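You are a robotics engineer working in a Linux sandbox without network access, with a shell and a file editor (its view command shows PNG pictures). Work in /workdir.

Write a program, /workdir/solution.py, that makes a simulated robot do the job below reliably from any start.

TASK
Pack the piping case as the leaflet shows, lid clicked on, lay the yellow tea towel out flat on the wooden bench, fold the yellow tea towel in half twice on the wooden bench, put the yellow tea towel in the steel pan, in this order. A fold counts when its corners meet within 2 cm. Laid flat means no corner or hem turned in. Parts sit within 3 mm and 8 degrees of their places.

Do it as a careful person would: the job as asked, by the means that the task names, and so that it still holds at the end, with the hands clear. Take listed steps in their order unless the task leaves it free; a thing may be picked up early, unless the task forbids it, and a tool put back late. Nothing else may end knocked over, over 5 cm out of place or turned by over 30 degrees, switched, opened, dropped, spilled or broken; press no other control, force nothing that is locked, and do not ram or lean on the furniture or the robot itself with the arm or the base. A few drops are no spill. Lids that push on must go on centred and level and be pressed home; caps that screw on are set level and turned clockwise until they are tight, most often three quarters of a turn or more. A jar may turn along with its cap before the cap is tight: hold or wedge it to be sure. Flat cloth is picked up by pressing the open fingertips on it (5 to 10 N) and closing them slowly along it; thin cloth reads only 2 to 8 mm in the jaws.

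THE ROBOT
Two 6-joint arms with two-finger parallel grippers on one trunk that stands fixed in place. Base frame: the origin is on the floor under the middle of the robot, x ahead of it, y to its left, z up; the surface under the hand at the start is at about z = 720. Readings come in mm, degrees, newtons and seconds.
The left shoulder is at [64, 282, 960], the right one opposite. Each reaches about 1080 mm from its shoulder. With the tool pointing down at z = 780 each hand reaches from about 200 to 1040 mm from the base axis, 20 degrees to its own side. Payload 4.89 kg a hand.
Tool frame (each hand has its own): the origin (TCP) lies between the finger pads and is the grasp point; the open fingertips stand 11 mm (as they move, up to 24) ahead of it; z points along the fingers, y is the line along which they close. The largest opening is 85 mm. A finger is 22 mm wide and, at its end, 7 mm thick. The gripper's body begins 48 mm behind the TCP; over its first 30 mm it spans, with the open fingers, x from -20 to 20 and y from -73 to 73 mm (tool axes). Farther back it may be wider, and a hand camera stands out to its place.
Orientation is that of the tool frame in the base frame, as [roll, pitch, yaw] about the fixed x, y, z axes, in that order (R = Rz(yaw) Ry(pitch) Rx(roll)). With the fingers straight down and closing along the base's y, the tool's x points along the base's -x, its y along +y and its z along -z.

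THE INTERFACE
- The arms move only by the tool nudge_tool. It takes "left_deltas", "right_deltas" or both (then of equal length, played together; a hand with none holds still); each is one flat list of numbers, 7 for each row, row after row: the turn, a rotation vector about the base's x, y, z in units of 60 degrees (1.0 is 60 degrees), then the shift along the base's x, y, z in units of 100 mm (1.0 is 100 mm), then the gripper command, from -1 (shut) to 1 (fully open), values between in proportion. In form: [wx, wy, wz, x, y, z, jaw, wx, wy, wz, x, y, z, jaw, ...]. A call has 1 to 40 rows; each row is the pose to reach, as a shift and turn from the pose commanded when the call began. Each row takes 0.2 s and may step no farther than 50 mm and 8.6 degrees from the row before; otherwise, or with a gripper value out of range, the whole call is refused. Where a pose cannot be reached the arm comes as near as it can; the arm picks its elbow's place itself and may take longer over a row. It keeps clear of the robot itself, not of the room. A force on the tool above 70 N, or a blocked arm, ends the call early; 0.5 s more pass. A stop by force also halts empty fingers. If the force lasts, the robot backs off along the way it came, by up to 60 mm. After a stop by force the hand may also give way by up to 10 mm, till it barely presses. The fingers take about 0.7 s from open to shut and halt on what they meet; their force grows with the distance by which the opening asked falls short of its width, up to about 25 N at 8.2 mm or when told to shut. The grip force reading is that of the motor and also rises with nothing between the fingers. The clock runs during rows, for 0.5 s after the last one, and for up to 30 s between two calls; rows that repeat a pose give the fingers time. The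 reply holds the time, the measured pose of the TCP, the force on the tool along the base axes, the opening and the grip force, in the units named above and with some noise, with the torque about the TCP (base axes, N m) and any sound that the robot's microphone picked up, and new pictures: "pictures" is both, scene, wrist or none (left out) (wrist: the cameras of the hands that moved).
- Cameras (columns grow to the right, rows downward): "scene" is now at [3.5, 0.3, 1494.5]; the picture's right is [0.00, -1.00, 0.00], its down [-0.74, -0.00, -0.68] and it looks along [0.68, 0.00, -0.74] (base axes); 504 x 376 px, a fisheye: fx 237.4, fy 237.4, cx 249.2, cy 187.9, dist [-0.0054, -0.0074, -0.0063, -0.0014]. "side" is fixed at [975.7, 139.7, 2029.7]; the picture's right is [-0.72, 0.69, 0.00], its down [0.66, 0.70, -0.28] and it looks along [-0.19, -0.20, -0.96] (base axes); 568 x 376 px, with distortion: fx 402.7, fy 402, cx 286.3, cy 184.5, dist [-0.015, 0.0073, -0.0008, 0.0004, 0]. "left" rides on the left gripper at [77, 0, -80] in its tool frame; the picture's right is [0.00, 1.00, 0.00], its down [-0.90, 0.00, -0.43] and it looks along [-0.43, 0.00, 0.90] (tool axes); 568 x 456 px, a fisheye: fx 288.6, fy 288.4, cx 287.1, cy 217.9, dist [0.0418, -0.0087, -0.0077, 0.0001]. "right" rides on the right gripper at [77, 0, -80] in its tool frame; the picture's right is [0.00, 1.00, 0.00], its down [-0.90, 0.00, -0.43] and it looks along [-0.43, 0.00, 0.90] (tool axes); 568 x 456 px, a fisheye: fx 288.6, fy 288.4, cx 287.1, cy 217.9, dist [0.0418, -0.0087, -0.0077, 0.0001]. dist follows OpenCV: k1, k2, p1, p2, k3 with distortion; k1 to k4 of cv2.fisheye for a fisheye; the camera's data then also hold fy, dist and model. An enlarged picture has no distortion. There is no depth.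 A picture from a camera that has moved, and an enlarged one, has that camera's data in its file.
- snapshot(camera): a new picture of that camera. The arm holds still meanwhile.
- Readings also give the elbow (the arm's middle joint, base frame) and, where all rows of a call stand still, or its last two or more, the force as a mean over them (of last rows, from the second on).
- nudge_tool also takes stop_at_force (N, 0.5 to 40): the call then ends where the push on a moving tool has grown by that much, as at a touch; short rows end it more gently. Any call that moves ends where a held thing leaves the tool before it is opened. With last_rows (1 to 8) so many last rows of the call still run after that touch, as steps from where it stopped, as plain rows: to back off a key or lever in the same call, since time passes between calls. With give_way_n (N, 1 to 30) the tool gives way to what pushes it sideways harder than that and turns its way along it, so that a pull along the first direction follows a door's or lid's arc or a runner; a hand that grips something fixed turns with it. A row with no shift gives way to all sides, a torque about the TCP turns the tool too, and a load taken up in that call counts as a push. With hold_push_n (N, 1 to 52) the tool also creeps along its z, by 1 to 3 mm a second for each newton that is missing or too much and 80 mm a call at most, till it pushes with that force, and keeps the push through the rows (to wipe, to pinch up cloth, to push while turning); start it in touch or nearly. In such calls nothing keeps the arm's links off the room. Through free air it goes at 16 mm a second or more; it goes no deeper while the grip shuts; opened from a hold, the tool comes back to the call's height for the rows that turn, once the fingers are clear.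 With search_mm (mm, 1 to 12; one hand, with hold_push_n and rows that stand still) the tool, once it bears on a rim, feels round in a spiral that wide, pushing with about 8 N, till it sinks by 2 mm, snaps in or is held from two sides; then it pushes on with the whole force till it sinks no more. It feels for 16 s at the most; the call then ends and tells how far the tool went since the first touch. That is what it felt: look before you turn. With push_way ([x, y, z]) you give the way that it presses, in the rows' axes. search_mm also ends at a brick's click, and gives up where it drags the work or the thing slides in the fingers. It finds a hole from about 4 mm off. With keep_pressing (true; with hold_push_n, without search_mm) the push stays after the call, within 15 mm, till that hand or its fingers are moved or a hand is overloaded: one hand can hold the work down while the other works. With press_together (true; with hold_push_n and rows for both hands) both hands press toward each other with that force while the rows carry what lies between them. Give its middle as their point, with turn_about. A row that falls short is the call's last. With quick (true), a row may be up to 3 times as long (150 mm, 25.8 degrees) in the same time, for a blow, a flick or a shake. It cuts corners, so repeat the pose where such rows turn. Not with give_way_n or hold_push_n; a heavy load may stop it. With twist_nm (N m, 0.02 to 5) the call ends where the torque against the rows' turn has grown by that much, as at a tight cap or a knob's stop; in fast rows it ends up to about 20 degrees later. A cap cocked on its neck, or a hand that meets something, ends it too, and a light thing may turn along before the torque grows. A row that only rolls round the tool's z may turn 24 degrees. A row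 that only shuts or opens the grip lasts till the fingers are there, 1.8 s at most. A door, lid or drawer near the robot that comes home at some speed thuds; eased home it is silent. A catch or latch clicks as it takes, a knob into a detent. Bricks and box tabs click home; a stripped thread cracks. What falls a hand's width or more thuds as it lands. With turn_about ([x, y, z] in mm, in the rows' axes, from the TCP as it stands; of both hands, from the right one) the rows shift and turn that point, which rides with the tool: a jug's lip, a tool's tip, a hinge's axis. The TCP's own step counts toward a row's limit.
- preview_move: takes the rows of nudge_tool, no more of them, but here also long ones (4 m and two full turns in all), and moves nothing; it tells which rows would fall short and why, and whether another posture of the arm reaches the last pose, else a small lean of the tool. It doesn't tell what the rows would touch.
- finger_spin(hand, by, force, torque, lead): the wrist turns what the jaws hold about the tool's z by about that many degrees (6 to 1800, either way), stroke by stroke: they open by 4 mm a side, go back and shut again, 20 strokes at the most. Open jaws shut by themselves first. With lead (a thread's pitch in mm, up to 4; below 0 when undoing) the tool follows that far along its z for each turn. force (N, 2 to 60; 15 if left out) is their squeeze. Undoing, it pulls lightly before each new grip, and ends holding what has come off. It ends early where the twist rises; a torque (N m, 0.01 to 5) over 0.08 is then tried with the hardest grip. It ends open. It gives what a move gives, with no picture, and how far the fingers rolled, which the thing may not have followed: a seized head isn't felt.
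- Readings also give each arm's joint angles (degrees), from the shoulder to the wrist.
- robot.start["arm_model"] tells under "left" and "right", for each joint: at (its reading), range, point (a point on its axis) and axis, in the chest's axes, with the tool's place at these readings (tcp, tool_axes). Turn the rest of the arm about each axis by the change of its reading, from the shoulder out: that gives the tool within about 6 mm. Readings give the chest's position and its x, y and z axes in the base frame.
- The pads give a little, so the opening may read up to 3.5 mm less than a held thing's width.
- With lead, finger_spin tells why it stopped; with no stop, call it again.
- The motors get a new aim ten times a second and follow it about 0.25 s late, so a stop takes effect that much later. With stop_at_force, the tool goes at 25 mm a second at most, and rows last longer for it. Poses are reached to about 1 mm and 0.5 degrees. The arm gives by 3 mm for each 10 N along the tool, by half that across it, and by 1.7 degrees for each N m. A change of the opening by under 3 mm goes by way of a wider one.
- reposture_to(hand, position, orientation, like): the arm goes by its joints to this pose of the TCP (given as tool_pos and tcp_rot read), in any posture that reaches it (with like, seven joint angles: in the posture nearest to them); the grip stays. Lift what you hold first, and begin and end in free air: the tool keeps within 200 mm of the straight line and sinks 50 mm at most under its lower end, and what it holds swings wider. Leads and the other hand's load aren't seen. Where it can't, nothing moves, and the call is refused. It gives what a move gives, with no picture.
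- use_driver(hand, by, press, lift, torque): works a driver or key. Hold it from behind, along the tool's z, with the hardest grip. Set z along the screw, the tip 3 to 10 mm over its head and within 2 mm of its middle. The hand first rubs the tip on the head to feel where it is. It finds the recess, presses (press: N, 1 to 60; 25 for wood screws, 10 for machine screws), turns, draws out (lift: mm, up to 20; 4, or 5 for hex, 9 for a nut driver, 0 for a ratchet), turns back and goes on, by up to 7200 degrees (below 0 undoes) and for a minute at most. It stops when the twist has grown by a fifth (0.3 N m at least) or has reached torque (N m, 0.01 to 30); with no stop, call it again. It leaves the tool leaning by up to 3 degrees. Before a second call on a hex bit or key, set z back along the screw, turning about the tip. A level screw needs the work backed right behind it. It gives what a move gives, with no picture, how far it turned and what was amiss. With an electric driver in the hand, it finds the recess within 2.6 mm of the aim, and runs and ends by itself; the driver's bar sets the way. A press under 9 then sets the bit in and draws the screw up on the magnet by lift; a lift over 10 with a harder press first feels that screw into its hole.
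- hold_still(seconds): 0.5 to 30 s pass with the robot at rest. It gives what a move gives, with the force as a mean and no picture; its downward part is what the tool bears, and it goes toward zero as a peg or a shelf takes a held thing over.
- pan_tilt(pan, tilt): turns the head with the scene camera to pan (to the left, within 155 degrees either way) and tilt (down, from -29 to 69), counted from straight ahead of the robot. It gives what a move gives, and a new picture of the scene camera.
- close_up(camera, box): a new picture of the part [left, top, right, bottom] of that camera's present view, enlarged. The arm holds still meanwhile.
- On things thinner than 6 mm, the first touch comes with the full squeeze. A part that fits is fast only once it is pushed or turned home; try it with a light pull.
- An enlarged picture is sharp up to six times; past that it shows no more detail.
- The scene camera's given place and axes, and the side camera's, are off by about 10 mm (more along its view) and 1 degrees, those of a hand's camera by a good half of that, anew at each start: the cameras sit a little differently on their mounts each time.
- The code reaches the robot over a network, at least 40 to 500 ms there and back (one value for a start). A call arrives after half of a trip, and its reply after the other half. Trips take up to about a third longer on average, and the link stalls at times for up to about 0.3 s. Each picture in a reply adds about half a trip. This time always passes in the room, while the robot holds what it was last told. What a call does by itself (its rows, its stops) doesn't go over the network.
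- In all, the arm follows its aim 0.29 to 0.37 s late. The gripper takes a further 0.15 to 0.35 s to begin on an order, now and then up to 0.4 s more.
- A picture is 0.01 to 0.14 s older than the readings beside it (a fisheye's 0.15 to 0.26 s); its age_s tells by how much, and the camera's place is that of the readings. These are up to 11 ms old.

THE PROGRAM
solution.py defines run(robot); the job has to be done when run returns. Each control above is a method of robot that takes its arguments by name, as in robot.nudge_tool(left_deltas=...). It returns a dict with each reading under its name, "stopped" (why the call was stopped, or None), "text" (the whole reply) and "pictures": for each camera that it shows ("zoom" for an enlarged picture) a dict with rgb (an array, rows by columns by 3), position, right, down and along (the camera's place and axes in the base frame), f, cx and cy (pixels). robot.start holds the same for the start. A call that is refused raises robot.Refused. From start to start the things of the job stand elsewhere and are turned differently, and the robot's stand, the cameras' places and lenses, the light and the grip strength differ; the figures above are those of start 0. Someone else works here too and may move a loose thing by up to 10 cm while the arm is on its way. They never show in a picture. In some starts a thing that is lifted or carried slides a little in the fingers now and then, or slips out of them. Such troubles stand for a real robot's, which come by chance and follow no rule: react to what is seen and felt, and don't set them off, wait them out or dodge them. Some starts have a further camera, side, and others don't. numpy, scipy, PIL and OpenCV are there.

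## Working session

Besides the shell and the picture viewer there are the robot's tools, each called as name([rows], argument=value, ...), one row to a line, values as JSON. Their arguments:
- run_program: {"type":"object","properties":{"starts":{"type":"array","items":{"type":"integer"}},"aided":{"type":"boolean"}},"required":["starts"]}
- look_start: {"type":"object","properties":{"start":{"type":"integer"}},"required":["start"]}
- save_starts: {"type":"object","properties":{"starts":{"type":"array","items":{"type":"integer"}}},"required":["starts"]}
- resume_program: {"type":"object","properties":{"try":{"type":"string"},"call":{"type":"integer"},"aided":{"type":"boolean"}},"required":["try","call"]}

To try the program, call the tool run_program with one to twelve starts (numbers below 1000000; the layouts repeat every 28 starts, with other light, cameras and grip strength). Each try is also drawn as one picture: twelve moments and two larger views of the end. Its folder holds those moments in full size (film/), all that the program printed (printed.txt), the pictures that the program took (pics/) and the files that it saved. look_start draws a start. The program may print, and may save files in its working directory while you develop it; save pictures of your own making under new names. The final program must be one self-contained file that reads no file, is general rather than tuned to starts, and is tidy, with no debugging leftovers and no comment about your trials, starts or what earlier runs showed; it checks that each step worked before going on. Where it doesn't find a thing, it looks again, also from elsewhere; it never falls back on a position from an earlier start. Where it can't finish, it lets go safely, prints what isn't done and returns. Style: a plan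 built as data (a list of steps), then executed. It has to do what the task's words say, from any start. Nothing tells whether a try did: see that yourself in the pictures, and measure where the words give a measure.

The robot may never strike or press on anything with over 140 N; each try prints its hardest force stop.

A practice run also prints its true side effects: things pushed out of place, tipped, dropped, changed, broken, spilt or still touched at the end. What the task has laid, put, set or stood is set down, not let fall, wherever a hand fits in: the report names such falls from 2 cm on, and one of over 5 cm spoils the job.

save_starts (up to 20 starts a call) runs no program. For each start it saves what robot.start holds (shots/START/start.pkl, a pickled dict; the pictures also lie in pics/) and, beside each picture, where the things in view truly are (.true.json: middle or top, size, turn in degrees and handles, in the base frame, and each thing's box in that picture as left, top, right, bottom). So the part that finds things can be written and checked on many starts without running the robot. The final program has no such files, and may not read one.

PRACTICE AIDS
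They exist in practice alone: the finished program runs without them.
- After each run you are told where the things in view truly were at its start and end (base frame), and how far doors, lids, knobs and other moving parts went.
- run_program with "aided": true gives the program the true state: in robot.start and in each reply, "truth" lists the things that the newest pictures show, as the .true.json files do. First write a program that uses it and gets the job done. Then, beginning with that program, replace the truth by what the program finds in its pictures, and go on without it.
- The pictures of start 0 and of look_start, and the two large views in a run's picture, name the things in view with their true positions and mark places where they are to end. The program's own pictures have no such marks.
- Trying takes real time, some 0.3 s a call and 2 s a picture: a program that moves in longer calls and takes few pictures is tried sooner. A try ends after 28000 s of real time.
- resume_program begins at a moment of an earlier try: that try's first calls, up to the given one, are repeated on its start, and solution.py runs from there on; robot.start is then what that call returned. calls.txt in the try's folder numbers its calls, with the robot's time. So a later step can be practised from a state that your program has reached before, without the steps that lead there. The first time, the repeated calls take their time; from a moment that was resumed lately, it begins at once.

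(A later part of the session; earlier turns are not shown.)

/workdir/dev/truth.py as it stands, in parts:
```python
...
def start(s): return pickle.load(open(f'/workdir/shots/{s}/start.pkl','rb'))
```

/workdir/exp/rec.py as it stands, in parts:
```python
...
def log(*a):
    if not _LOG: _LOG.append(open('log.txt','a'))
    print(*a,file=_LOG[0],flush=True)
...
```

```bash
cd /workdir && cat > dev/sum.sh <<'EOF'
#!/bin/bash
# usage: sum.sh RUN start... : short story of the towel part
r=$1; shift
for s in "$@"; do echo "#### $s"; awk '/lay the towel out flat/{f=1} f' runs/${r}_start$s/log.txt | python3 -c "
import sys,re
t=0;out=[]
for l in sys.stdin:
    l=l.rstrip()
    m=re.match(r'#(\d+) t(\d+)',l)
    if m:
        n=m[1]
        if int(m[2]): t=m[2]
        if 'stopped' in l and 'force on the tool changed' not in l: out.append('!'+l[-130:])
        continue
    if l.startswith('TRUTH'):
        m=re.search(r'open (\S+) top (\d+).*13 (.*)',l); T=f'#{n} t{t} o{m[1]} z{m[2]} '+m[3].replace(',',''); out.append(T); continue
    if l.startswith('FLAT?'):
        m=re.search(r'needs (\[.*?\]) blunt (\d+) wavy (\d+) area (\S+) room (\S+)',l); out[-1]+=' F'+re.sub(r'[ .]+',' ',m[1])+f' b{m[2]} w{m[3]} a{m[4]} r{m[5]}'; continue
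    if l.startswith('SCHEME'):
        m=re.search(r'SCHEME (\d+) (\{.*?\}) (\[.*?\]) (.*) \{',l); out.append('  S'+m[1]+' '+''.join(x[0] for x in re.findall(r'left|right',m[2]))+' '+re.sub(r'[ .]+',' ',m[3])+' '+m[4]); continue
    if l.startswith('  span'): out[-1]+=' span'+l.split()[1]; continue
    if l.startswith('  PINCH'): out[-1]+=' p'+l.split()[3]+'*'*int(l.split()[2]); continue
    if l.startswith(('NEXT','ENDS')): out[-1]+=' '+re.sub(r'np.float\d+|[(),]','',l); continue
    if l.startswith(('  box','  plan','CORNERS','HEMS','  shift')): continue
    out.append(l[:170])
print('\n'.join(out))
"; done
EOF
chmod +x dev/sum.sh; dev/sum.sh 024 56 57 59 60 61 62
```

```text
#### 56
===== lay the towel out flat
#234 t439 o0.29 z788 [115 223 137 133 163 244] F[164 205 199 139 ] b43 w43 a0.308 r62
  S42 r [182 16 ] -30  130.0 0 p1.9
#246 t473 o0.47 z861 [278 296 238 211 68 489] ENDS [[-40 -79] 0.5 [35 -149] 2.2]
  S64 l [206 16 ] -180  120.0 431 p2.4 span448
#262 t509 o0.46 z851 [360 352 241 213 162 477] NEXT right [[-12 97] 0.5 238 7.8 [17 -63] 0.5 337 1.8]
  S44 l [22 -0 ] 0 edge 7.0 231 p2.5 span247
#283 t570 o0.86 z745 [413 400 296 235 471 498] F[29 9 11 28 ] b7 w12 a0.923 r9
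#291 t588 o0.87 z746 [414 395 299 238 475 493] F[22 7 15 28 ] b6 w19 a0.926 r-8
#299 t604 o0.88 z744 [401 401 299 237 468 494] F[27 8 8 23 ] b5 w14 a0.925 r9
#307 t621 o0.87 z745 [413 392 301 236 474 492] F[22 5 10 26 ] b5 w23 a0.934 r-10
  S42 r [182 16 ] -30  130.0 0 p2.6
#318 t656 o0.49 z864 [328 258 168 237 109 478] ENDS [[-42 -33] 0.7]
  S64 l [206 16 ] -180  120.0 431 p2.0 span449
#334 t693 o0.46 z853 [347 372 223 249 164 475] NEXT right [[-17 100] 0.4 239 11.8 [21 -61] 0.6 334 2.2]
  S47 l [22 24 ] 0 edge 7.0 231 p2.5 span245
CASE MOVED [  8.02642176 -34.77770348   0.        ]
#357 t753 o0.87 z745 [378 411 239 299 474 479] F[22 21 0 33 ] b7 w17 a0.912 r-4
CASE MOVED [-3.93348769 33.06138413  0.        ]
#370 t781 o0.87 z746 [388 409 240 297 471 488] F[24 12 12 30 ] b9 w18 a0.926 r-15
  S118 rl [ 230 -136 ] 90  7.0 329 p2.7
!41 r1361 nudge  l1 [514.7, 90.3, 746.7] F[1.07, 0.05, 0.49] w0.0 g20.1 stopped in row 1 (left hand): the held thing left the tool; p2.8* span340
CASE MOVED [  4.43370628 -33.99727911   0.        ]
#412 t887 o0.91 z751 [395 402 286 290 503 479] F[12 8 0 17 ] b18 w18 a0.962 r17
CASE MOVED [-1.59616195 25.98367573  0.        ]
#422 t906 o0.97 z732 [396 406 314 290 512 492] F[ 0 18 11 5 ] b22 w22 a1.03 r-3
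#430 t922 o0.98 z730 [387 413 315 297 514 493] F[14 17 0 0 ] b18 w18 a1.046 r-6
#438 t938 o0.99 z729 [397 411 316 293 516 495] F[0 6 0 0 ] b19 w19 a1.049 r-3
  S122 rl [ 230 -152 ] 90  7.0 329 p2.4 p5.2 span348
#473 t1031 o0.95 z734 [396 400 310 294 514 485] F[ 0 7 0 10 ] b14 w14 a1.005 r-14
  S81 rl [22 24 ] 0 edge 7.0 231 p2.1 p2.8 span244
#504 t1115 o0.97 z729 [401 410 316 298 507 510] F[0 3 5 0 ] b10 w10 a1.03 r5
  S70 rl [22 24 ] 0 edge 7.0 231 p2.5 p2.5 span234
CASE MOVED [  1.46813656 -25.13457958   0.        ]
#535 t1202 o0.96 z734 [400 410 316 292 506 507] F[0 5 7 0 ] b11 w11 a1.015 r13
CASE MOVED [-1.20431698 25.77674735  0.        ]
#543 t1217 o0.97 z733 [400 408 316 296 507 507] F[0 3 4 0 ] b9 w9 a1.019 r10
  S64 rl [22 16 ] 0 edge 7.0 231 p2.4 p2.5 span240
CASE MOVED [  0.69855423 -26.86008514   0.        ]
#572 t1291 o0.97 z736 [396 413 316 290 508 503] F[11 5 10 0 ] b9 w9 a1.025 r10
CASE MOVED [-1.48373236 26.79649185  0.        ]
#580 t1307 o0.96 z736 [399 413 312 290 508 503] F[0 5 9 0 ] b10 w10 a1.019 r6
#588 t1323 o0.96 z735 [400 408 312 295 506 504] F[0 0 0 0 ] b9 w9 a1.024 r9
  S80 rl [22 24 ] 0 edge 7.0 231 p2.4 p4.4 span236
CASE MOVED [  1.96955311 -25.82740324   0.        ]
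#623 t1419 o0.86 z744 [390 409 237 307 467 497] F[29 12 0 30 ] b9 w17 a0.916 r10
#631 t1436 o0.87 z743 [395 404 238 303 463 500] F[28 0 4 25 ] b7 w24 a0.916 r14
#639 t1452 o0.88 z743 [394 412 239 306 472 497] F[25 5 0 28 ] b5 w25 a0.931 r6
CASE MOVED [ 0.63556227 25.68711362  0.        ]
#647 t1469 o0.87 z742 [396 405 238 304 466 499] F[26 1 3 25 ] b6 w22 a0.921 r-3
TIMEUP
#### 57
===== lay the towel out flat
#260 t488 o0.29 z788 [118 297 132 129 201 248] F[161 140 224 162 ] b40 w40 a0.317 r130
  S51 r [141 64 ] -90  130.0 0 p4.0
#276 t547 o0.32 z862 [201 297 253 158 56 435] ENDS [[-3 -52] 1.6]
  S8 l [ 38 -40 ] 0 edge 45.0 431 p0.0 p2.5* span449
#296 t604 o0.47 z782 [307 358 263 282 96 455] NEXT right [[12 55] 0.7 344 34.9]
  S120 l [333 -64 ] -180  7.0 329 p2.2 span333
#317 t659 o0.86 z744 [333 380 262 318 433 482] F[22 12 28 34 ] b14 w17 a0.923 r13
#325 t675 o0.86 z745 [344 379 265 314 439 483] F[20 16 26 23 ] b16 w16 a0.929 r26
#333 t691 o0.89 z744 [348 379 286 315 464 478] F[22 16 24 32 ] b13 w16 a0.942 r15
#341 t708 o0.91 z743 [350 384 291 315 465 485] F[17 10 17 23 ] b4 w11 a0.959 r21
#349 t724 o0.91 z742 [349 388 292 313 463 489] F[12 7 16 19 ] b5 w13 a0.963 r9
#357 t740 o0.91 z741 [350 391 293 314 465 492] F[14 7 17 21 ] b5 w15 a0.964 r-6
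#365 t756 o0.92 z740 [350 396 291 314 464 494] F[ 9 6 18 20 ] b4 w14 a0.969 r-14
  S77 rl [ 22 -40 ] 0 edge 7.0 329 p3.3 p0.1 p2.1* span326
#398 t851 o0.8 z741 [341 339 271 216 446 386] F[32 35 32 58 ] b10 w34 a0.857 r4
#406 t868 o0.81 z741 [354 341 272 234 447 410] F[23 27 13 34 ] b7 w16 a0.877 r25
#419 t896 o0.81 z742 [363 341 268 235 452 411] F[23 28 15 32 ] b9 w19 a0.872 r6
#433 t931 o0.8 z743 [371 320 262 237 440 410] F[45 39 22 29 ] b14 w14 a0.854 r5
#439 t937 o0.8 z743 [371 320 262 237 440 410] F[40 40 9 32 ] b14 w16 a0.867 r5
  S43 r [141 72 ] -90  130.0 0 p3.1
CASE MOVED [  0.24988425 -36.63894167   0.        ]
#450 t974 o0.41 z863 [310 311 176 152 178 409] ENDS [[295 128] 1.8 [24 -103] 0.8]
  S18 l [ 38 -40 ] 0 edge 120.0 431 p2.5 span422
#464 t1010 o0.36 z851 [255 323 245 203 88 410] NEXT right [[2 26] 0.6 305 17.5]
  S150 l [174 144 ] -90  7.0 231 p2.5
!2] w1.9 g29.4 r25 [881.5, 127.3, 1149.8] F[-1.0, 0.7, 0.8] w2.9 g28.8 stopped in row 21 (right hand): the force on the tool change span300
CASE MOVED [-2.66758328 49.40401078  0.        ]
#485 t1072 o0.85 z750 [364 385 261 268 486 429] F[11 39 25 37 ] b16 w20 a0.92 r35
#493 t1088 o0.89 z753 [364 410 287 275 482 474] F[17 0 19 20 ] b15 w22 a0.976 r18
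#503 t1107 o0.92 z748 [381 411 292 286 493 487] F[ 0 0 13 10 ] b8 w20 a0.995 r25
#515 t1140 o0.92 z747 [390 411 286 287 498 486] F[ 0 15 10 4 ] b8 w20 a0.993 r26
#527 t1160 o0.92 z747 [392 402 293 287 498 485] F[0 6 5 2 ] b8 w20 a0.989 r25
#539 t1180 o0.92 z747 [392 405 295 287 499 488] F[0 7 6 3 ] b10 w20 a0.991 r25
#551 t1200 o0.93 z746 [392 405 295 288 499 488] F[0 6 4 4 ] b9 w19 a0.996 r25
#563 t1220 o0.94 z746 [392 405 297 287 499 489] F[0 2 4 5 ] b9 w18 a0.996 r21
  S226 rl [182 160 ] -90  7.0 231 p2.7 p2.2 span250
#590 t1296 o0.9 z741 [311 397 276 292 459 444] F[44 48 9 13 ] b9 w9 a0.957 r-15
  S199 rl [174 144 ] -90  7.0 231 p2.4 p2.3 span245
#617 t1371 o0.86 z739 [306 346 310 278 457 419] F[53 49 11 31 ] b9 w20 a0.918 r-23
  S92 rl [ 22 -40 ] 0 edge 7.0 329 p2.8 p1.9 span313
TIMEUP
#### 59
===== lay the towel out flat
CASE MOVED [ 12.43516697 -61.25220379   0.        ]
#217 t423 o0.26 z783 [122 248 132 69 140 247] F[173 181 222 159 ] b42 w42 a0.28 r-4
  S68 r [102 152 ] -90  130.0 0 p1.7
CASE MOVED [-7.72215313 19.87307161  0.        ]
#227 t454 o0.45 z864 [232 282 223 181 65 427] ENDS [[-19 -44] 2.2 [-18 -78] 2.0]
  S49 l [22 56 ] 0 edge 120.0 431 p2.1 span449
#243 t497 o0.39 z853 [339 338 185 183 182 453] NEXT right [[85 160] 2.2 408 3.6 [25 78] 2.9 349 11.1 [29 -103] 2.3 209 6.6]
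  S274 l [430 24 ] -180  7.0 231 p2.5 span209
#265 t557 o0.59 z748 [377 392 231 40 337 428] F[ 75 159 141 62 ] b6 w22 a0.631 r29
  S58 l [117 -40 ] 90  130.0 0 p2.9
#276 t593 o0.26 z863 [308 206 276 19 313 192] ENDS [[67 25] 4.8 [236 127] 5.5]
  S49 r [22 56 ] 0 edge 120.0 431 p3.3 span358
  S65  [102 160 ] -90  130.0 0
TROUBLE OutOfReach('a pose was out of reach')
  S35  [286 -8 ] -180  20.0 0
CASE MOVED [-2.42258458 38.95962028  0.        ]
#304 t679 o0.26 z775 [238 237 100 89 240 198] F[252 134 159 216 ] b50 w50 a0.279 r33
  S49 l [110 120 ] 90  130.0 0 p6.8
#315 t718 o0.25 z871 [261 236 41 76 265 241] ENDS [[124 -22] 4.7 [154 84] 2.3]
TROUBLE Unreachable('the hands have no way to take the towel')
  S30  [285 56 ] -180  20.0 0
!, approached as far as the arm can:row 1 (row 1: the arm would meet the other arm; short by 9.0 mm and 0.0 degrees) stops so far:1
FAILED Blocked('stopped in row 1 (left hand): the arm was blocked (hand on the other arm); the commanded pose is now the measured one')
#### 60
===== lay the towel out flat
#285 t561 o0.27 z784 [114 272 139 132 190 246] F[156 246 260 114 ] b54 w54 a0.292 r-7
  S36 r [118 56 ] -90  130.0 0 p2.6
#295 t594 o0.29 z865 [188 193 208 228 49 382] ENDS [[174 77] 2.3 [19 -85] 4.6]
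  S54 l [158 -8 ] -180  45.0 431 p2.4
! w2.0 g23.3 r21 [740.8, -410.7, 1006.3] F[-0.1, 1.1, -1.2] w2.2 g24.7 stopped in row 15 (right hand): the force on the tool change span413
#309 t631 o0.12 z781 [216 330 217 127 115 424] NEXT right []
TROUBLE Missed('no further corner of the towel is to be had')
  S0  [134 -16 ] 0  20.0 0
! approached as far as the arm can:row 1 (row 1: the arm would meet the other arm; short by 12.0 mm and 0.0 degrees) stops so far:1
FAILED Blocked('stopped in row 1 (left hand): the arm was blocked (hand on the other arm); the commanded pose is now the measured one')
#### 61
===== lay the towel out flat
#322 t789 o0.24 z792 [101 208 129 26 82 224] F[175 156 231 211 ] b61 w61 a0.266 r46
  S44 r [118 40 ] -90  130.0 0 p2.8
#332 t823 o0.28 z867 [236 261 146 157 363 156] ENDS [[50 -29] 4.7]
  S32 l [30 -0 ] 0 edge 120.0 431 p3.2 span383
#346 t864 o0.25 z859 [347 302 119 133 398 240] NEXT right []
TROUBLE Missed('no further corner of the towel is to be had')
  S0  [142 -80 ] 90  20.0 0
#352 t885 o0.24 z785 [132 81 131 63 182 38] F[176 196 150 228 ] b37 w37 a0.253 r-25
  S45 r [117 32 ] -90  130.0 0 p2.2
#366 t935 o0.37 z872 [249 250 181 194 382 184] ENDS [[78 95] 2.2 [-1 -44] 3.2 [235 -102] 2.7]
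  S25 l [38 0 ] 0 edge 120.0 431 p2.6 span429
#382 t982 o0.37 z862 [339 272 143 191 390 196] NEXT right [[3 -97] 0.8 221 4.7]
TROUBLE Missed('no further corner of the towel is to be had')
  S11  [142 64 ] -90  20.0 0
#388 t1018 o0.34 z768 [353 204 149 102 337 205] F[210 146 158 251 ] b73 w73 a0.358 r-31
  S44 r [118 40 ] -90  130.0 0 p0.0 p2.3*
#406 t1074 o0.44 z871 [295 211 197 282 43 473] ENDS [[202 118] 6.3 [-17 -21] 0.5]
  S33 l [30 -0 ] 0 edge 120.0 431 p1.8 span450
#420 t1120 o0.41 z863 [371 305 200 266 132 480] NEXT right [[85 154] 2.4 402 4.9 [-7 52] 0.4 338 25.4 [8 -81] 2.2 233 6.3]
  S97 l [349 8 ] 180  7.0 329 p2.6 span332
#441 t1179 o0.94 z740 [402 406 273 296 513 474] F[11 9 0 14 ] b23 w23 a1.023 r9
#449 t1197 o0.95 z739 [409 399 276 299 513 477] F[ 0 10 0 10 ] b23 w23 a1.028 r9
#459 t1219 o0.96 z739 [408 399 276 311 513 484] F[12 0 0 11 ] b22 w22 a1.036 r6
#469 t1240 o0.96 z739 [403 400 274 311 511 481] F[ 6 4 0 10 ] b25 w25 a1.035 r6
#479 t1261 o0.97 z738 [412 397 275 311 513 485] F[0 0 0 9 ] b22 w22 a1.043 r6
#489 t1282 o0.97 z738 [414 399 276 310 514 487] F[0 0 0 9 ] b20 w20 a1.047 r6
#499 t1303 o0.97 z738 [416 397 277 311 514 489] F[0 0 0 8 ] b22 w22 a1.048 r5
#509 t1324 o0.97 z738 [416 397 276 310 512 488] F[0 0 0 7 ] b22 w22 a1.048 r-2
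  S108 rl [22 24 ] 0 edge 7.0 231 p4.6 p2.5 span229
#544 t1431 o0.9 z738 [413 404 275 278 496 491] F[15 20 23 17 ] b9 w9 a0.975 r-6
#554 t1452 o0.9 z740 [401 405 288 278 494 491] F[19 19 10 9 ] b9 w9 a0.976 r-6
#564 t1474 o0.9 z732 [407 387 289 278 494 482] F[10 11 15 13 ] b8 w8 a0.98 r-6
#574 t1495 o0.9 z729 [402 391 288 278 493 482] F[13 14 10 9 ] b7 w7 a0.978 r-4
#584 t1516 o0.91 z729 [410 386 290 278 494 484] F[10 9 16 16 ] b7 w7 a0.988 r-3
#594 t1538 o0.91 z729 [402 391 291 279 492 483] F[14 13 10 10 ] b8 w8 a0.986 r-10
  S55 lr [22 24 ] 0 edge 7.0 231
TIMEUP
#### 62
===== lay the towel out flat
#232 t428 o0.34 z793 [124 308 141 118 206 258] F[148 129 178 147 ] b27 w27 a0.368 r50
  S0 r [141 88 ] -90  130.0 0 p2.8
#242 t458 o0.44 z874 [271 293 204 244 478 85] ENDS [[49 120] 2.0 [-31 0] 0.3 [133 -93] 2.7]
  S10 l [325 -8 ] 180  45.0 431 p2.2 span450
#256 t493 o0.55 z788 [380 384 309 261 505 137] NEXT right [[12 58] 2.4 262 2.5 [-19 -60] 0.5 367 10.5]
  S40 l [54 24 ] -7 edge 7.0 329 p1.9 span341
#277 t553 o0.92 z741 [397 397 295 289 500 485] F[ 6 7 0 12 ] b17 w17 a0.981 r14
#285 t568 o0.93 z741 [396 398 305 288 498 493] F[0 4 3 2 ] b17 w17 a0.994 r13
  S84 rl [46 24 ] 0 edge 7.0 231 p1.7 p2.5 span260
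#314 t650 o0.91 z740 [403 402 305 284 503 495] F[15 0 0 17 ] b10 w12 a0.98 r25
#324 t669 o0.94 z735 [395 404 305 304 508 497] F[0 0 3 5 ] b9 w9 a1.004 r21
  S44 rl [46 24 ] 0 edge 7.0 231 p2.2 p2.4 span247
#353 t753 o0.89 z740 [399 405 296 275 495 491] F[27 9 9 26 ] b11 w14 a0.941 r29
#363 t772 o0.87 z740 [401 397 300 272 498 483] F[24 6 7 28 ] b9 w17 a0.925 r22
#373 t791 o0.91 z740 [397 407 300 294 504 496] F[8 7 3 5 ] b9 w11 a0.975 r25
#383 t809 o0.92 z738 [398 400 300 310 510 495] F[0 5 3 9 ] b12 w15 a0.984 r26
#393 t827 o0.93 z738 [402 400 300 304 510 494] F[0 7 0 0 ] b12 w15 a0.987 r21
#403 t845 o0.95 z739 [402 402 307 305 511 500] F[0 0 0 0 ] b11 w19 a1.003 r21
  S127 rl [430 24 ] 180  7.0 231 p2.7 p0.0 p2.3* span237
#436 t940 o0.83 z757 [359 401 290 275 467 480] F[ 0 36 32 23 ] b7 w13 a0.899 r38
#446 t959 o0.85 z753 [359 399 311 279 469 489] F[ 6 0 48 42 ] b14 w14 a0.913 r42
#454 t976 o0.88 z754 [376 397 306 293 492 486] F[ 0 4 12 19 ] b8 w27 a0.942 r33
#464 t995 o0.9 z754 [380 395 309 296 483 501] F[ 6 0 15 9 ] b8 w23 a0.969 r37
#474 t1013 o0.92 z747 [388 400 308 300 500 495] F[ 0 0 10 12 ] b6 w25 a0.979 r30
#484 t1031 o0.92 z742 [394 396 311 295 496 501] F[1 0 7 3 ] b8 w25 a0.987 r33
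#494 t1050 o0.92 z742 [395 396 307 297 497 498] F[1 0 5 3 ] b8 w23 a0.99 r29
  S84 rl [46 24 ] 0 edge 7.0 231 p2.1 p2.4 span248
#523 t1131 o0.88 z739 [405 404 301 270 491 498] F[30 0 6 28 ] b8 w16 a0.943 r25
#533 t1150 o0.87 z739 [407 398 304 273 498 492] F[23 3 0 26 ] b7 w21 a0.936 r17
#543 t1168 o0.9 z739 [400 404 304 293 502 500] F[7 0 1 5 ] b7 w18 a0.976 r25
#553 t1187 o0.91 z739 [400 402 304 301 505 500] F[0 1 2 3 ] b7 w18 a0.981 r26
  S76 rl [22 -0 ] 0 edge 7.0 329 p2.7 p4.5 span347
#586 t1288 o0.89 z744 [364 395 306 265 507 439] F[24 21 0 45 ] b14 w14 a0.952 r-14
  S126 rl [22 -0 ] 0 edge 7.0 329 p2.4 p0.7 p1.9* span327
#619 t1373 o0.87 z742 [368 407 308 250 505 444] F[28 4 0 31 ] b15 w18 a0.933 r-3
#627 t1390 o0.88 z739 [363 408 310 252 503 446] F[36 0 0 36 ] b13 w17 a0.937 r-6
#640 t1416 o0.88 z739 [361 411 311 257 506 447] F[32 3 0 32 ] b14 w18 a0.953 r-31
  S6 r [134 88 ] -90  130.0 0 p2.7
#651 t1450 o0.45 z866 [208 290 256 155 55 425] ENDS []
TROUBLE Missed("the towel's trailing end is not in sight")
  S0  [262 -96 ] 120  20.0 0
#660 t1474 o0.28 z774 [72 194 142 21 52 214] F[142 215 186 193 ] b34 w57 a0.297 r28
  S5 r [134 88 ] -90  130.0 0 p1.6
#670 t1505 o0.39 z864 [190 190 113 102 89 284] ENDS [[50 38] 2.8]
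  S14 l [245 -16 ] 180  45.0 431 p2.3
!] w2.3 g28.8 r23 [689.9, -304.6, 1006.1] F[-0.7, 2.0, 0.5] w1.6 g28.1 stopped in row 15 (right hand): the force on the tool change span398
TIMEUP
```

```bash
cd /workdir && sed -i "s/('  box','  plan'/('CASE MOVED','  box','  plan'/" dev/sum.sh && dev/sum.sh 024 64 65 66 68 69 71 | cut -c1-150
```

```text
#### 64
===== lay the towel out flat
#252 t581 o0.26 z786 [106 217 142 44 96 241] F[198 199 209 154 ] b42 w42 a0.276 r-2
  S64 r [117 48 ] -90  130.0 0 p2.0
#262 t618 o0.44 z861 [235 280 275 227 8 474] ENDS [[188 130] 2.8 [-31 -83] 0.7]
  S50 l [205 32 ] 180  120.0 431 p2.0 span450
#276 t658 o0.43 z852 [324 358 253 163 166 465] NEXT right [[-7 93] 0.7 236 17.8 [34 -69] 2.0 336 5.4]
  S105 l [21 16 ] 0 edge 7.0 231 p2.6 span248
#299 t727 o0.87 z743 [412 388 311 236 473 493] F[25 17 0 30 ] b5 w24 a0.909 r9
#307 t747 o0.88 z741 [406 395 306 239 468 497] F[25 9 0 26 ] b7 w21 a0.916 r-2
#317 t769 o0.88 z740 [404 397 305 238 467 497] F[25 7 2 26 ] b7 w19 a0.912 r-10
  S242 rl [ 222 -120 ] 90  7.0 329 p2.8 p2.0 span347
#346 t847 o0.89 z754 [399 409 300 267 484 502] F[29 0 0 28 ] b23 w23 a0.941 r26
#356 t869 o0.93 z743 [405 407 300 297 506 501] F[ 0 6 0 10 ] b6 w19 a0.976 r17
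#366 t892 o0.94 z741 [401 412 300 302 507 505] F[0 3 0 4 ] b11 w13 a0.989 r21
  S227 rl [ 230 -136 ] 90  7.0 329 p3.1 p2.5 span345
#395 t972 o0.95 z743 [394 413 299 297 508 494] F[ 0 6 0 14 ] b14 w14 a0.995 r5
#405 t994 o0.97 z744 [398 413 298 311 506 507] F[0 5 0 0 ] b11 w11 a1.026 r6
  S243 rl [ 222 -120 ] 90  7.0 329 p2.7 p2.2 span344
#434 t1072 o0.93 z744 [386 383 297 304 480 496] F[ 8 11 5 11 ] b12 w14 a0.974 r13
#442 t1092 o0.95 z743 [389 395 301 309 487 505] F[ 0 3 8 11 ] b11 w11 a0.998 r17
#452 t1114 o0.96 z744 [397 396 300 306 489 508] F[5 6 0 0 ] b13 w13 a1.01 r17
#462 t1136 o0.97 z744 [397 418 297 311 507 509] F[ 0 11 0 2 ] b7 w9 a1.017 r12
#472 t1158 o0.98 z740 [401 411 306 311 512 508] F[0 0 0 1 ] b7 w7 a1.026 r12
===== fold the towel in half
  S30 rl [238 24 ] 180  6.0 266 p2.6 p2.4
#490 t1219 o0.49 z740 [21 8 308 313 314 308]
FOLD? [203. 208. 314. 317.] [ 6.   6.1 -3.1 -1. ]
===== fold the towel in half again
  S103 lr [54 16 ] 0 edge 11.0 151 p3.6 p2.0 p2.4* p3.5**
#530 t1346 o0.28 z754 [14 2 39 30 37 32]
FOLD? [161. 169. 211. 215.] [ 5.4 14.8  4.6  4.7]
===== put the towel in the pan
  S11 r [ 163 -361 ] 40  12.0 0 p8.8
#544 t1391 o0.2 z777 [11 20 103 103 114 93]
PAN? [[-36.0, 156.0], [-107.0, -13.0], [66.0, -94.0], [83.0, 60.0]]
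#### 65
===== lay the towel out flat
#219 t435 o0.29 z787 [110 294 154 110 192 250] F[165 220 140 157 ] b59 w59 a0.316 r44
  S34 l [142 -8 ] 0  130.0 0 p1.9
#229 t467 o0.36 z868 [204 377 234 28 178 404] ENDS [[232 119] 1.6 [88 17] 2.1 [61 -63] 7.0 [62 -110] 6.0]
  S133 r [246 -40 ] 90  45.0 431 p2.5 span400
#247 t523 o0.37 z778 [340 304 251 199 141 442] NEXT left [[49 -53] 0.5 223 4.8]
  S120 r [46 8 ] 8 edge 7.0 231 p2.2 span234
#269 t588 o0.91 z753 [415 356 313 317 503 490] F[ 0 0 44 41 ] b11 w22 a0.965 r31
#279 t608 o0.98 z729 [412 411 306 316 512 519] F[0 0 0 0 ] b9 w9 a1.031 r28
  S126 lr [46 8 ] 8 edge 7.0 231 p1.4 p2.2
!.0] w0.0 g11.3 r23 [724.4, 141.9, 750.3] F[2.4, -0.3, -0.1] w2.2 g28.4 stopped in row 3 (left hand): the held thing left the tool;
TROUBLE Dropped('stopped in row 3 (left hand): the held thing left the tool; the commanded pose is now the measured one')
#299 t671 o0.94 z739 [396 408 299 318 506 507] F[13 3 2 0 ] b9 w9 a0.985 r18
#307 t688 o0.96 z734 [403 407 299 314 507 509] F[0 1 2 0 ] b9 w9 a0.998 r22
  S387 rl [ 269 -112 ] 68  20.0 329 p2.2 p2.3 span342
#336 t775 o0.93 z753 [418 359 275 313 516 453] F[ 6 0 46 32 ] b14 w14 a0.985 r-18
  S220 lr [318 184 ] -98  7.0 329 p2.8 p2.1 span345
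#363 t848 o0.89 z742 [402 348 310 265 452 488] F[15 0 29 25 ] b14 w15 a0.959 r22
#373 t869 o0.92 z740 [414 343 308 266 456 489] F[15 0 34 31 ] b16 w16 a0.98 r13
#377 t874 o0.92 z740 [414 343 308 266 456 489] F[15 0 32 30 ] b16 w16 a0.981 r13
  S131 lr [70 -0 ] 8 edge 7.0 231 p2.1 p2.4 span243
#407 t959 o0.96 z729 [408 399 306 313 514 504] F[0 0 8 0 ] b9 w9 a1.032 r21
#415 t976 o0.97 z727 [407 407 305 313 513 510] F[0 0 0 0 ] b9 w9 a1.041 r20
  S123 lr [46 8 ] 8 edge 7.0 231 p2.5 p2.5 span248
#445 t1061 o0.97 z731 [408 397 306 313 511 504] F[0 0 7 0 ] b9 w9 a1.026 r17
#455 t1081 o0.97 z729 [408 410 304 313 511 513] F[0 0 0 0 ] b9 w9 a1.037 r13
  S110 lr [46 8 ] 8 edge 7.0 231 p2.3 p2.3 span245
#486 t1171 o0.97 z731 [407 399 307 313 510 507] F[0 0 8 0 ] b12 w12 a1.032 r10
#496 t1191 o0.97 z727 [407 409 303 313 510 513] F[0 0 0 0 ] b9 w9 a1.037 r10
  S106 lr [46 8 ] 8 edge 7.0 231 p2.3 p2.7 span245
#529 t1287 o0.94 z737 [408 394 305 309 512 497] F[ 0 0 12 0 ] b11 w11 a0.997 r4
#539 t1307 o0.97 z732 [408 411 308 309 513 513] F[0 0 0 0 ] b9 w9 a1.031 r10
  S118 lr [46 8 ] 8 edge 7.0 231 p2.3 p2.3 span247
#570 t1396 o0.96 z731 [409 400 304 314 512 507] F[0 0 5 0 ] b8 w10 a1.028 r10
  S116 lr [46 8 ] 8 edge 7.0 231 p2.7 p2.6 span245
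#601 t1486 o0.96 z734 [410 392 308 314 514 500] F[ 0 0 14 0 ] b9 w9 a1.029 r9
#611 t1506 o0.98 z730 [408 412 305 313 513 513] F[0 0 0 0 ] b9 w12 a1.043 r13
  S128 lr [46 8 ] 8 edge 7.0 231 p2.2 p2.4 span247
TIMEUP
#### 66
===== lay the towel out flat
#232 t459 o0.29 z791 [123 240 149 102 154 259] F[186 170 146 187 ] b35 w35 a0.314 r64
  S47 r [118 48 ] -90  130.0 0 p1.6
!0 r609 nudge  r33 [684.9, -20.2, 1146.2] F[1.4, -1.0, 0.1] w0.0 g12.1 stopped in row 22 (right hand): the held thing left the tool
TROUBLE Dropped('stopped in row 22 (right hand): the held thing left the tool; the commanded pose is now the measured one')
#243 t486 o0.26 z801 [160 201 122 101 88 281] F[128 200 173 192 ] b46 w46 a0.28 r-11
  S54 r [118 48 ] -90  130.0 0 p1.6
!06 r657 nudge  r32 [675.9, 2.5, 1114.4] F[0.8, -0.1, -0.1] w0.1 g11.8 stopped in row 19 (right hand): the held thing left the tool
TROUBLE Dropped('stopped in row 19 (right hand): the held thing left the tool; the commanded pose is now the measured one')
#254 t512 o0.26 z790 [189 114 19 106 116 196] F[179 199 177 187 ] b26 w26 a0.269 r19
  S49 r [118 48 ] -90  130.0 0 p13.0
#264 t544 o0.27 z870 [127 191 121 179 298 52] ENDS [[229 110] 3.1 [85 22] 5.2 [92 -26] 4.9]
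  S50 l [149 -48 ] 180  45.0 431 p2.7 span347
  S71  [134 -48 ] 60  130.0 0
#282 t604 o0.29 z866 [256 114 298 227 368 113] ENDS [[88 31] 4.5 [178 -78] 1.3 [257 -110] 0.3 [102 72] 5.0]
  S50 r [149 -48 ] 180  45.0 431 p3.7
!] w2.6 g21.7 r31 [747.3, -317.0, 1003.3] F[1.0, 0.3, -0.2] w3.7 g17.1 stopped in row 15 (right hand): the force on the tool change span362
  S48  [118 48 ] -90  130.0 0
TROUBLE Missed('the hands do not find opposite corners of the towel')
  S0  [134 -8 ] 0  20.0 0
#307 t685 o0.27 z788 [162 197 103 145 291 100] F[181 162 195 170 ] b27 w27 a0.294 r70
  S47 r [118 48 ] -90  130.0 0 p4.3
#320 t731 o0.3 z888 [312 241 185 146 405 131] ENDS [[118 63] 2.5 [39 -36] 0.8]
  S50 l [149 -48 ] 180  45.0 431 p2.4
!] w2.4 g20.6 r22 [748.9, -349.3, 1006.2] F[-0.4, 1.5, 0.2] w4.3 g21.6 stopped in row 20 (right hand): the force on the tool change span429
#334 t770 o0.08 z798 [279 232 170 116 390 122] NEXT right []
TROUBLE Missed('no further corner of the towel is to be had')
#343 t792 o0.23 z71 [176 135 194 159 327 27] F[270 281 290 278 ] b14 w33 a0.032 r-79
  S47 r [118 48 ] -90  130.0 0
TROUBLE Displaced('the towel is not where it was')
#351 t807 o0.23 z71 [176 135 194 159 327 27] F[270 281 295 279 ] b15 w37 a0.031 r-80
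TROUBLE Unreachable('no corner of the towel is within reach')
#357 t813 o0.23 z71 [176 135 194 159 327 27] F[272 280 295 279 ] b13 w36 a0.03 r-79
TROUBLE Unreachable('no corner of the towel is within reach')
#363 t820 o0.23 z71 [176 135 194 159 327 27] F[274 280 297 280 ] b18 w34 a0.029 r-80
TROUBLE Unreachable('no corner of the towel is within reach')
#369 t826 o0.23 z71 [176 135 194 159 327 27] F[274 279 296 280 ] b11 w36 a0.03 r-78
TROUBLE Unreachable('no corner of the towel is within reach')
#375 t832 o0.23 z71 [176 135 194 159 327 27] F[273 281 296 280 ] b21 w35 a0.03 r-79
TROUBLE Unreachable('no corner of the towel is within reach')
#381 t838 o0.23 z71 [176 135 194 159 327 27] F[274 279 296 280 ] b11 w37 a0.03 r-79
TROUBLE Unreachable('no corner of the towel is within reach')
#387 t845 o0.23 z71 [176 135 194 159 327 27] F[272 280 296 278 ] b21 w35 a0.03 r-79
TROUBLE Unreachable('no corner of the towel is within reach')
FAILED Failed('the towel does not lie flat')
#### 68
===== lay the towel out flat
#235 t413 o0.26 z788 [123 223 136 31 103 236] F[167 180 216 161 ] b54 w54 a0.278 r13
  S82 r [101 48 ] -90  130.0 0 p2.0
#245 t442 o0.37 z869 [254 321 74 212 386 203] ENDS [[91 86] 4.4 [-14 -28] 0.6 [224 -118] 4.9]
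  S47 l [157 40 ] 180  45.0 431 p2.4 span449
#259 t482 o0.09 z779 [223 342 99 250 434 130] NEXT right []
TROUBLE Missed('no further corner of the towel is to be had')
#264 t498 o0.22 z85 [82 255 68 241 318 49] F[289 270 300 271 ] b5 w10 a0.03 r-66
  S61 r [110 136 ] -90  130.0 0
TROUBLE Displaced('the towel is not where it was')
#268 t509 o0.22 z85 [82 255 68 241 318 49] F[295 251 306 275 ] b7 w10 a0.03 r-62
  S61 r [110 136 ] -90  130.0 0
TROUBLE Displaced('the towel is not where it was')
#272 t519 o0.22 z85 [82 255 68 241 318 49] F[291 265 299 275 ] b11 w11 a0.029 r-62
  S61 r [110 136 ] -90  130.0 0
TROUBLE Displaced('the towel is not where it was')
#276 t530 o0.22 z85 [82 255 68 241 318 49] F[294 241 311 273 ] b5 w10 a0.029 r-63
  S61 r [110 136 ] -90  130.0 0
TROUBLE Displaced('the towel is not where it was')
#280 t540 o0.22 z85 [82 255 68 241 318 49] F[299 247 309 278 ] b4 w10 a0.029 r-62
  S61 r [110 136 ] -90  130.0 0
TROUBLE Displaced('the towel is not where it was')
#284 t551 o0.22 z85 [82 255 68 241 318 49] F[289 262 302 266 ] b8 w11 a0.03 r-62
  S61 r [110 136 ] -90  130.0 0
TROUBLE Displaced('the towel is not where it was')
#288 t561 o0.22 z85 [82 255 68 241 318 49] F[294 261 301 275 ] b9 w9 a0.03 r-62
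  S61 r [110 136 ] -90  130.0 0
TROUBLE Displaced('the towel is not where it was')
#292 t572 o0.22 z85 [82 255 68 241 318 49] F[299 247 309 277 ] b8 w10 a0.03 r-62
  S61 r [110 136 ] -90  130.0 0
TROUBLE Displaced('the towel is not where it was')
#296 t582 o0.22 z85 [82 255 68 241 318 49] F[291 265 300 273 ] b9 w10 a0.03 r-63
  S61 r [110 136 ] -90  130.0 0
TROUBLE Displaced('the towel is not where it was')
#300 t592 o0.22 z85 [82 255 68 241 318 49] F[299 246 310 278 ] b7 w9 a0.03 r-63
  S61 r [110 136 ] -90  130.0 0
TROUBLE Displaced('the towel is not where it was')
#304 t603 o0.22 z85 [82 255 68 241 318 49] F[301 244 311 281 ] b18 w18 a0.03 r-72
  S61 r [110 136 ] -90  130.0 0
TROUBLE Displaced('the towel is not where it was')
FAILED Failed('the towel does not lie flat')
#### 69
===== lay the towel out flat
#270 t586 o0.25 z788 [115 243 144 56 118 252] F[211 250 132 172 ] b44 w44 a0.273 r49
  S29 r [142 96 ] -90  130.0 0 p1.6
#282 t625 o0.39 z859 [183 337 264 204 153 442] ENDS [[-9 12] 3.6 [136 -126] 0.4]
  S18 l [ 38 -16 ] 0 edge 120.0 431 p2.5
!] w2.5 g27.3 r15 [411.1, -373.0, 1006.2] F[0.0, 2.5, -0.5] w1.6 g28.0 stopped in row 15 (right hand): the force on the tool change span443
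#298 t674 o0.4 z846 [301 332 254 166 141 426] NEXT right [[52 57] 1.8 316 10.2 [3 -77] 0.5 236 2.3]
  S196 l [454 -8 ] -165  7.0 231 p3.0 span327
#321 t745 o0.85 z750 [358 397 227 282 451 457] F[ 3 33 30 18 ] b15 w15 a0.92 r40
#329 t764 o0.86 z750 [368 389 234 313 449 481] F[15 25 27 24 ] b15 w15 a0.923 r34
#339 t784 o0.87 z742 [383 390 238 313 475 471] F[ 0 41 29 18 ] b13 w16 a0.934 r13
#351 t809 o0.87 z741 [380 392 239 314 469 478] F[ 0 27 22 27 ] b11 w15 a0.927 r-3
#361 t831 o0.88 z744 [385 393 244 317 469 487] F[16 30 27 15 ] b15 w15 a0.947 r18
#373 t855 o0.88 z741 [376 385 253 316 465 483] F[13 14 17 22 ] b8 w15 a0.943 r13
#383 t876 o0.87 z741 [384 384 253 316 468 485] F[16 15 16 16 ] b9 w17 a0.945 r26
#391 t894 o0.88 z742 [383 384 254 315 468 484] F[16 19 19 17 ] b12 w13 a0.943 r34
#401 t915 o0.88 z743 [382 384 253 316 474 478] F[17 26 20 17 ] b11 w11 a0.947 r32
#411 t936 o0.88 z741 [378 389 254 316 467 487] F[16 20 21 20 ] b10 w14 a0.946 r30
  S164 rl [430 24 ] 180  7.0 231 p2.9 p2.5 span256
#440 t1018 o0.95 z743 [370 409 304 284 513 460] F[ 0 9 0 27 ] b9 w9 a1.022 r21
#450 t1040 o0.99 z735 [390 410 306 296 511 490] F[0 0 0 9 ] b17 w17 a1.061 r9
#460 t1061 o0.99 z735 [392 411 307 294 511 491] F[0 0 0 9 ] b16 w16 a1.062 r-2
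#470 t1082 o0.99 z735 [392 411 307 294 511 491] F[0 0 0 8 ] b18 w18 a1.062 r-10
  S100 rl [ 45 -16 ] 8 edge 7.0 231 p2.0 p2.7 span245
#501 t1176 o0.91 z739 [407 402 299 276 487 505] F[ 8 3 9 12 ] b9 w16 a0.974 r21
#509 t1194 o0.91 z739 [399 405 299 276 486 502] F[8 4 5 7 ] b8 w13 a0.968 r29
#519 t1216 o0.92 z739 [405 404 299 278 490 504] F[ 7 5 10 11 ] b9 w15 a0.978 r26
#527 t1234 o0.91 z739 [398 406 299 277 486 502] F[8 6 5 6 ] b8 w13 a0.972 r31
#537 t1256 o0.92 z739 [405 403 299 277 489 503] F[ 7 4 8 10 ] b9 w15 a0.978 r26
  S76 rl [ 45 -16 ] 8 edge 7.0 231 p2.0 p3.2 span242
#568 t1352 o0.86 z743 [408 397 298 233 467 494] F[27 6 11 33 ] b7 w24 a0.92 r-2
#578 t1374 o0.86 z741 [397 402 294 236 459 497] F[27 3 6 25 ] b8 w21 a0.923 r18
#588 t1396 o0.87 z741 [410 397 298 236 471 494] F[23 9 0 30 ] b8 w23 a0.931 r-2
#598 t1418 o0.87 z740 [400 401 295 235 461 497] F[27 2 5 27 ] b7 w19 a0.936 r13
#608 t1440 o0.88 z741 [409 397 298 236 471 493] F[24 8 0 31 ] b7 w21 a0.933 r-6
  S65 rl [ 45 -16 ] 8 edge 7.0 231 p2.5 p2.2 span248
#637 t1532 o0.88 z740 [410 402 300 230 463 502] F[33 0 11 36 ] b9 w18 a0.942 r-3
#647 t1554 o0.87 z739 [398 404 299 239 460 502] F[28 0 3 23 ] b7 w13 a0.941 r25
#657 t1576 o0.88 z739 [412 395 303 236 469 499] F[24 4 0 31 ] b8 w23 a0.941 r9
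TIMEUP
#### 71
===== lay the towel out flat
#286 t516 o0.25 z787 [40 167 212 103 78 243] F[191 179 158 198 ] b30 w30 a0.269 r-19
  S52 l [ 117 -104 ] 90  130.0 0 p3.7
#296 t547 o0.19 z874 [63 63 75 73 12 134] ENDS [[173 -40] 0.6 [395 109] 5.3]
  S34 r [45 0 ] 0 edge 120.0 431 p1.9 span276
  S59  [101 112 ] -90  130.0 0
TROUBLE OutOfReach('a pose was out of reach')
  S8  [142 -88 ] 90  20.0 0
#317 t601 o0.21 z797 [10 126 136 22 15 135] F[178 201 206 194 ] b39 w39 a0.219 r25
  S52 l [ 117 -104 ] 90  130.0 0 p5.3
#327 t632 o0.29 z872 [227 307 110 120 238 324] ENDS [[110 -39] 0.4 [112 118] 0.5]
  S30 r [45 0 ] 0 edge 120.0 431 p2.2 span327
  S59  [101 112 ] -90  130.0 0
!, -0.3, -1.8] w0.0 g8.3 stopped in row 18 (right hand): the held thing left the tool the left wrist leant on something, up to 8 N:
TROUBLE Dropped('stopped in row 18 (right hand): the held thing left the tool; the commanded pose is now the measured one')
#345 t681 o0.18 z811 [139 88 49 71 118 93] F[230 164 254 210 ] b34 w34 a0.19 r-24
  S52 l [ 117 -104 ] 90  130.0 0 p3.6
#355 t709 o0.14 z875 [41 57 35 88 75 60] ENDS [[506 129] 2.2]
TROUBLE Unreachable('the hands have no way to take the towel')
  S0  [133 56 ] 0  20.0 0
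#362 t734 o0.19 z803 [150 132 57 176 144 101] F[203 246 188 187 ] b41 w41 a0.207 r-15
  S52 l [ 117 -104 ] 90  130.0 0 p11.4
#372 t764 o0.14 z890 [48 169 111 98 80 74] ENDS [[254 65] 6.5]
  S135 r [ 22 -232 ] 0 edge 120.0 431 p4.8 span152
  S59  [101 112 ] -90  130.0 0
TROUBLE OutOfReach('a pose was out of reach')
  S4  [142 -88 ] 90  20.0 0
#396 t834 o0.23 z771 [81 218 29 124 193 101] F[187 162 221 161 ] b39 w39 a0.243 r33
  S56 l [118 -96 ] 90  130.0 0 p11.1
#407 t869 o0.17 z899 [87 232 52 118 184 134] ENDS [[527 159] 2.5]
TROUBLE Unreachable('the hands have no way to take the towel')
  S0  [133 56 ] 0  20.0 0
#416 t897 o0.22 z787 [32 226 67 151 165 88] F[179 173 253 225 ] b33 w33 a0.232 r10
  S56 l [118 -96 ] 90  130.0 0 p2.8
#427 t929 o0.39 z883 [287 375 64 162 433 228] ENDS [[28 51] 1.0 [84 -86] 3.1]
  S33 r [30 8 ] 0 edge 120.0 431 p2.7 span428
#441 t964 o0.3 z870 [383 318 190 141 457 240] NEXT left []
TROUBLE Missed('no further corner of the towel is to be had')
  S0  [133 56 ] 0  20.0 0
#451 t987 o0.32 z804 [315 131 194 82 247 160] F[158 186 191 146 ] b23 w23 a0.326 r-15
  S56 l [118 -96 ] 90  130.0 0 p2.3
#461 t1020 o0.34 z869 [323 259 259 204 494 112] ENDS [[-31 11] 2.8 [152 86] 2.1]
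  S33 r [30 8 ] 0 edge 120.0 431 p2.4 span446
#475 t1056 o0.29 z859 [361 279 269 203 508 104] NEXT left [[24 -62] 0.5 332 3.4]
  S65 r [334 -0 ] -180  7.0 329 p0.0 p2.3* span329
TIMEUP
```

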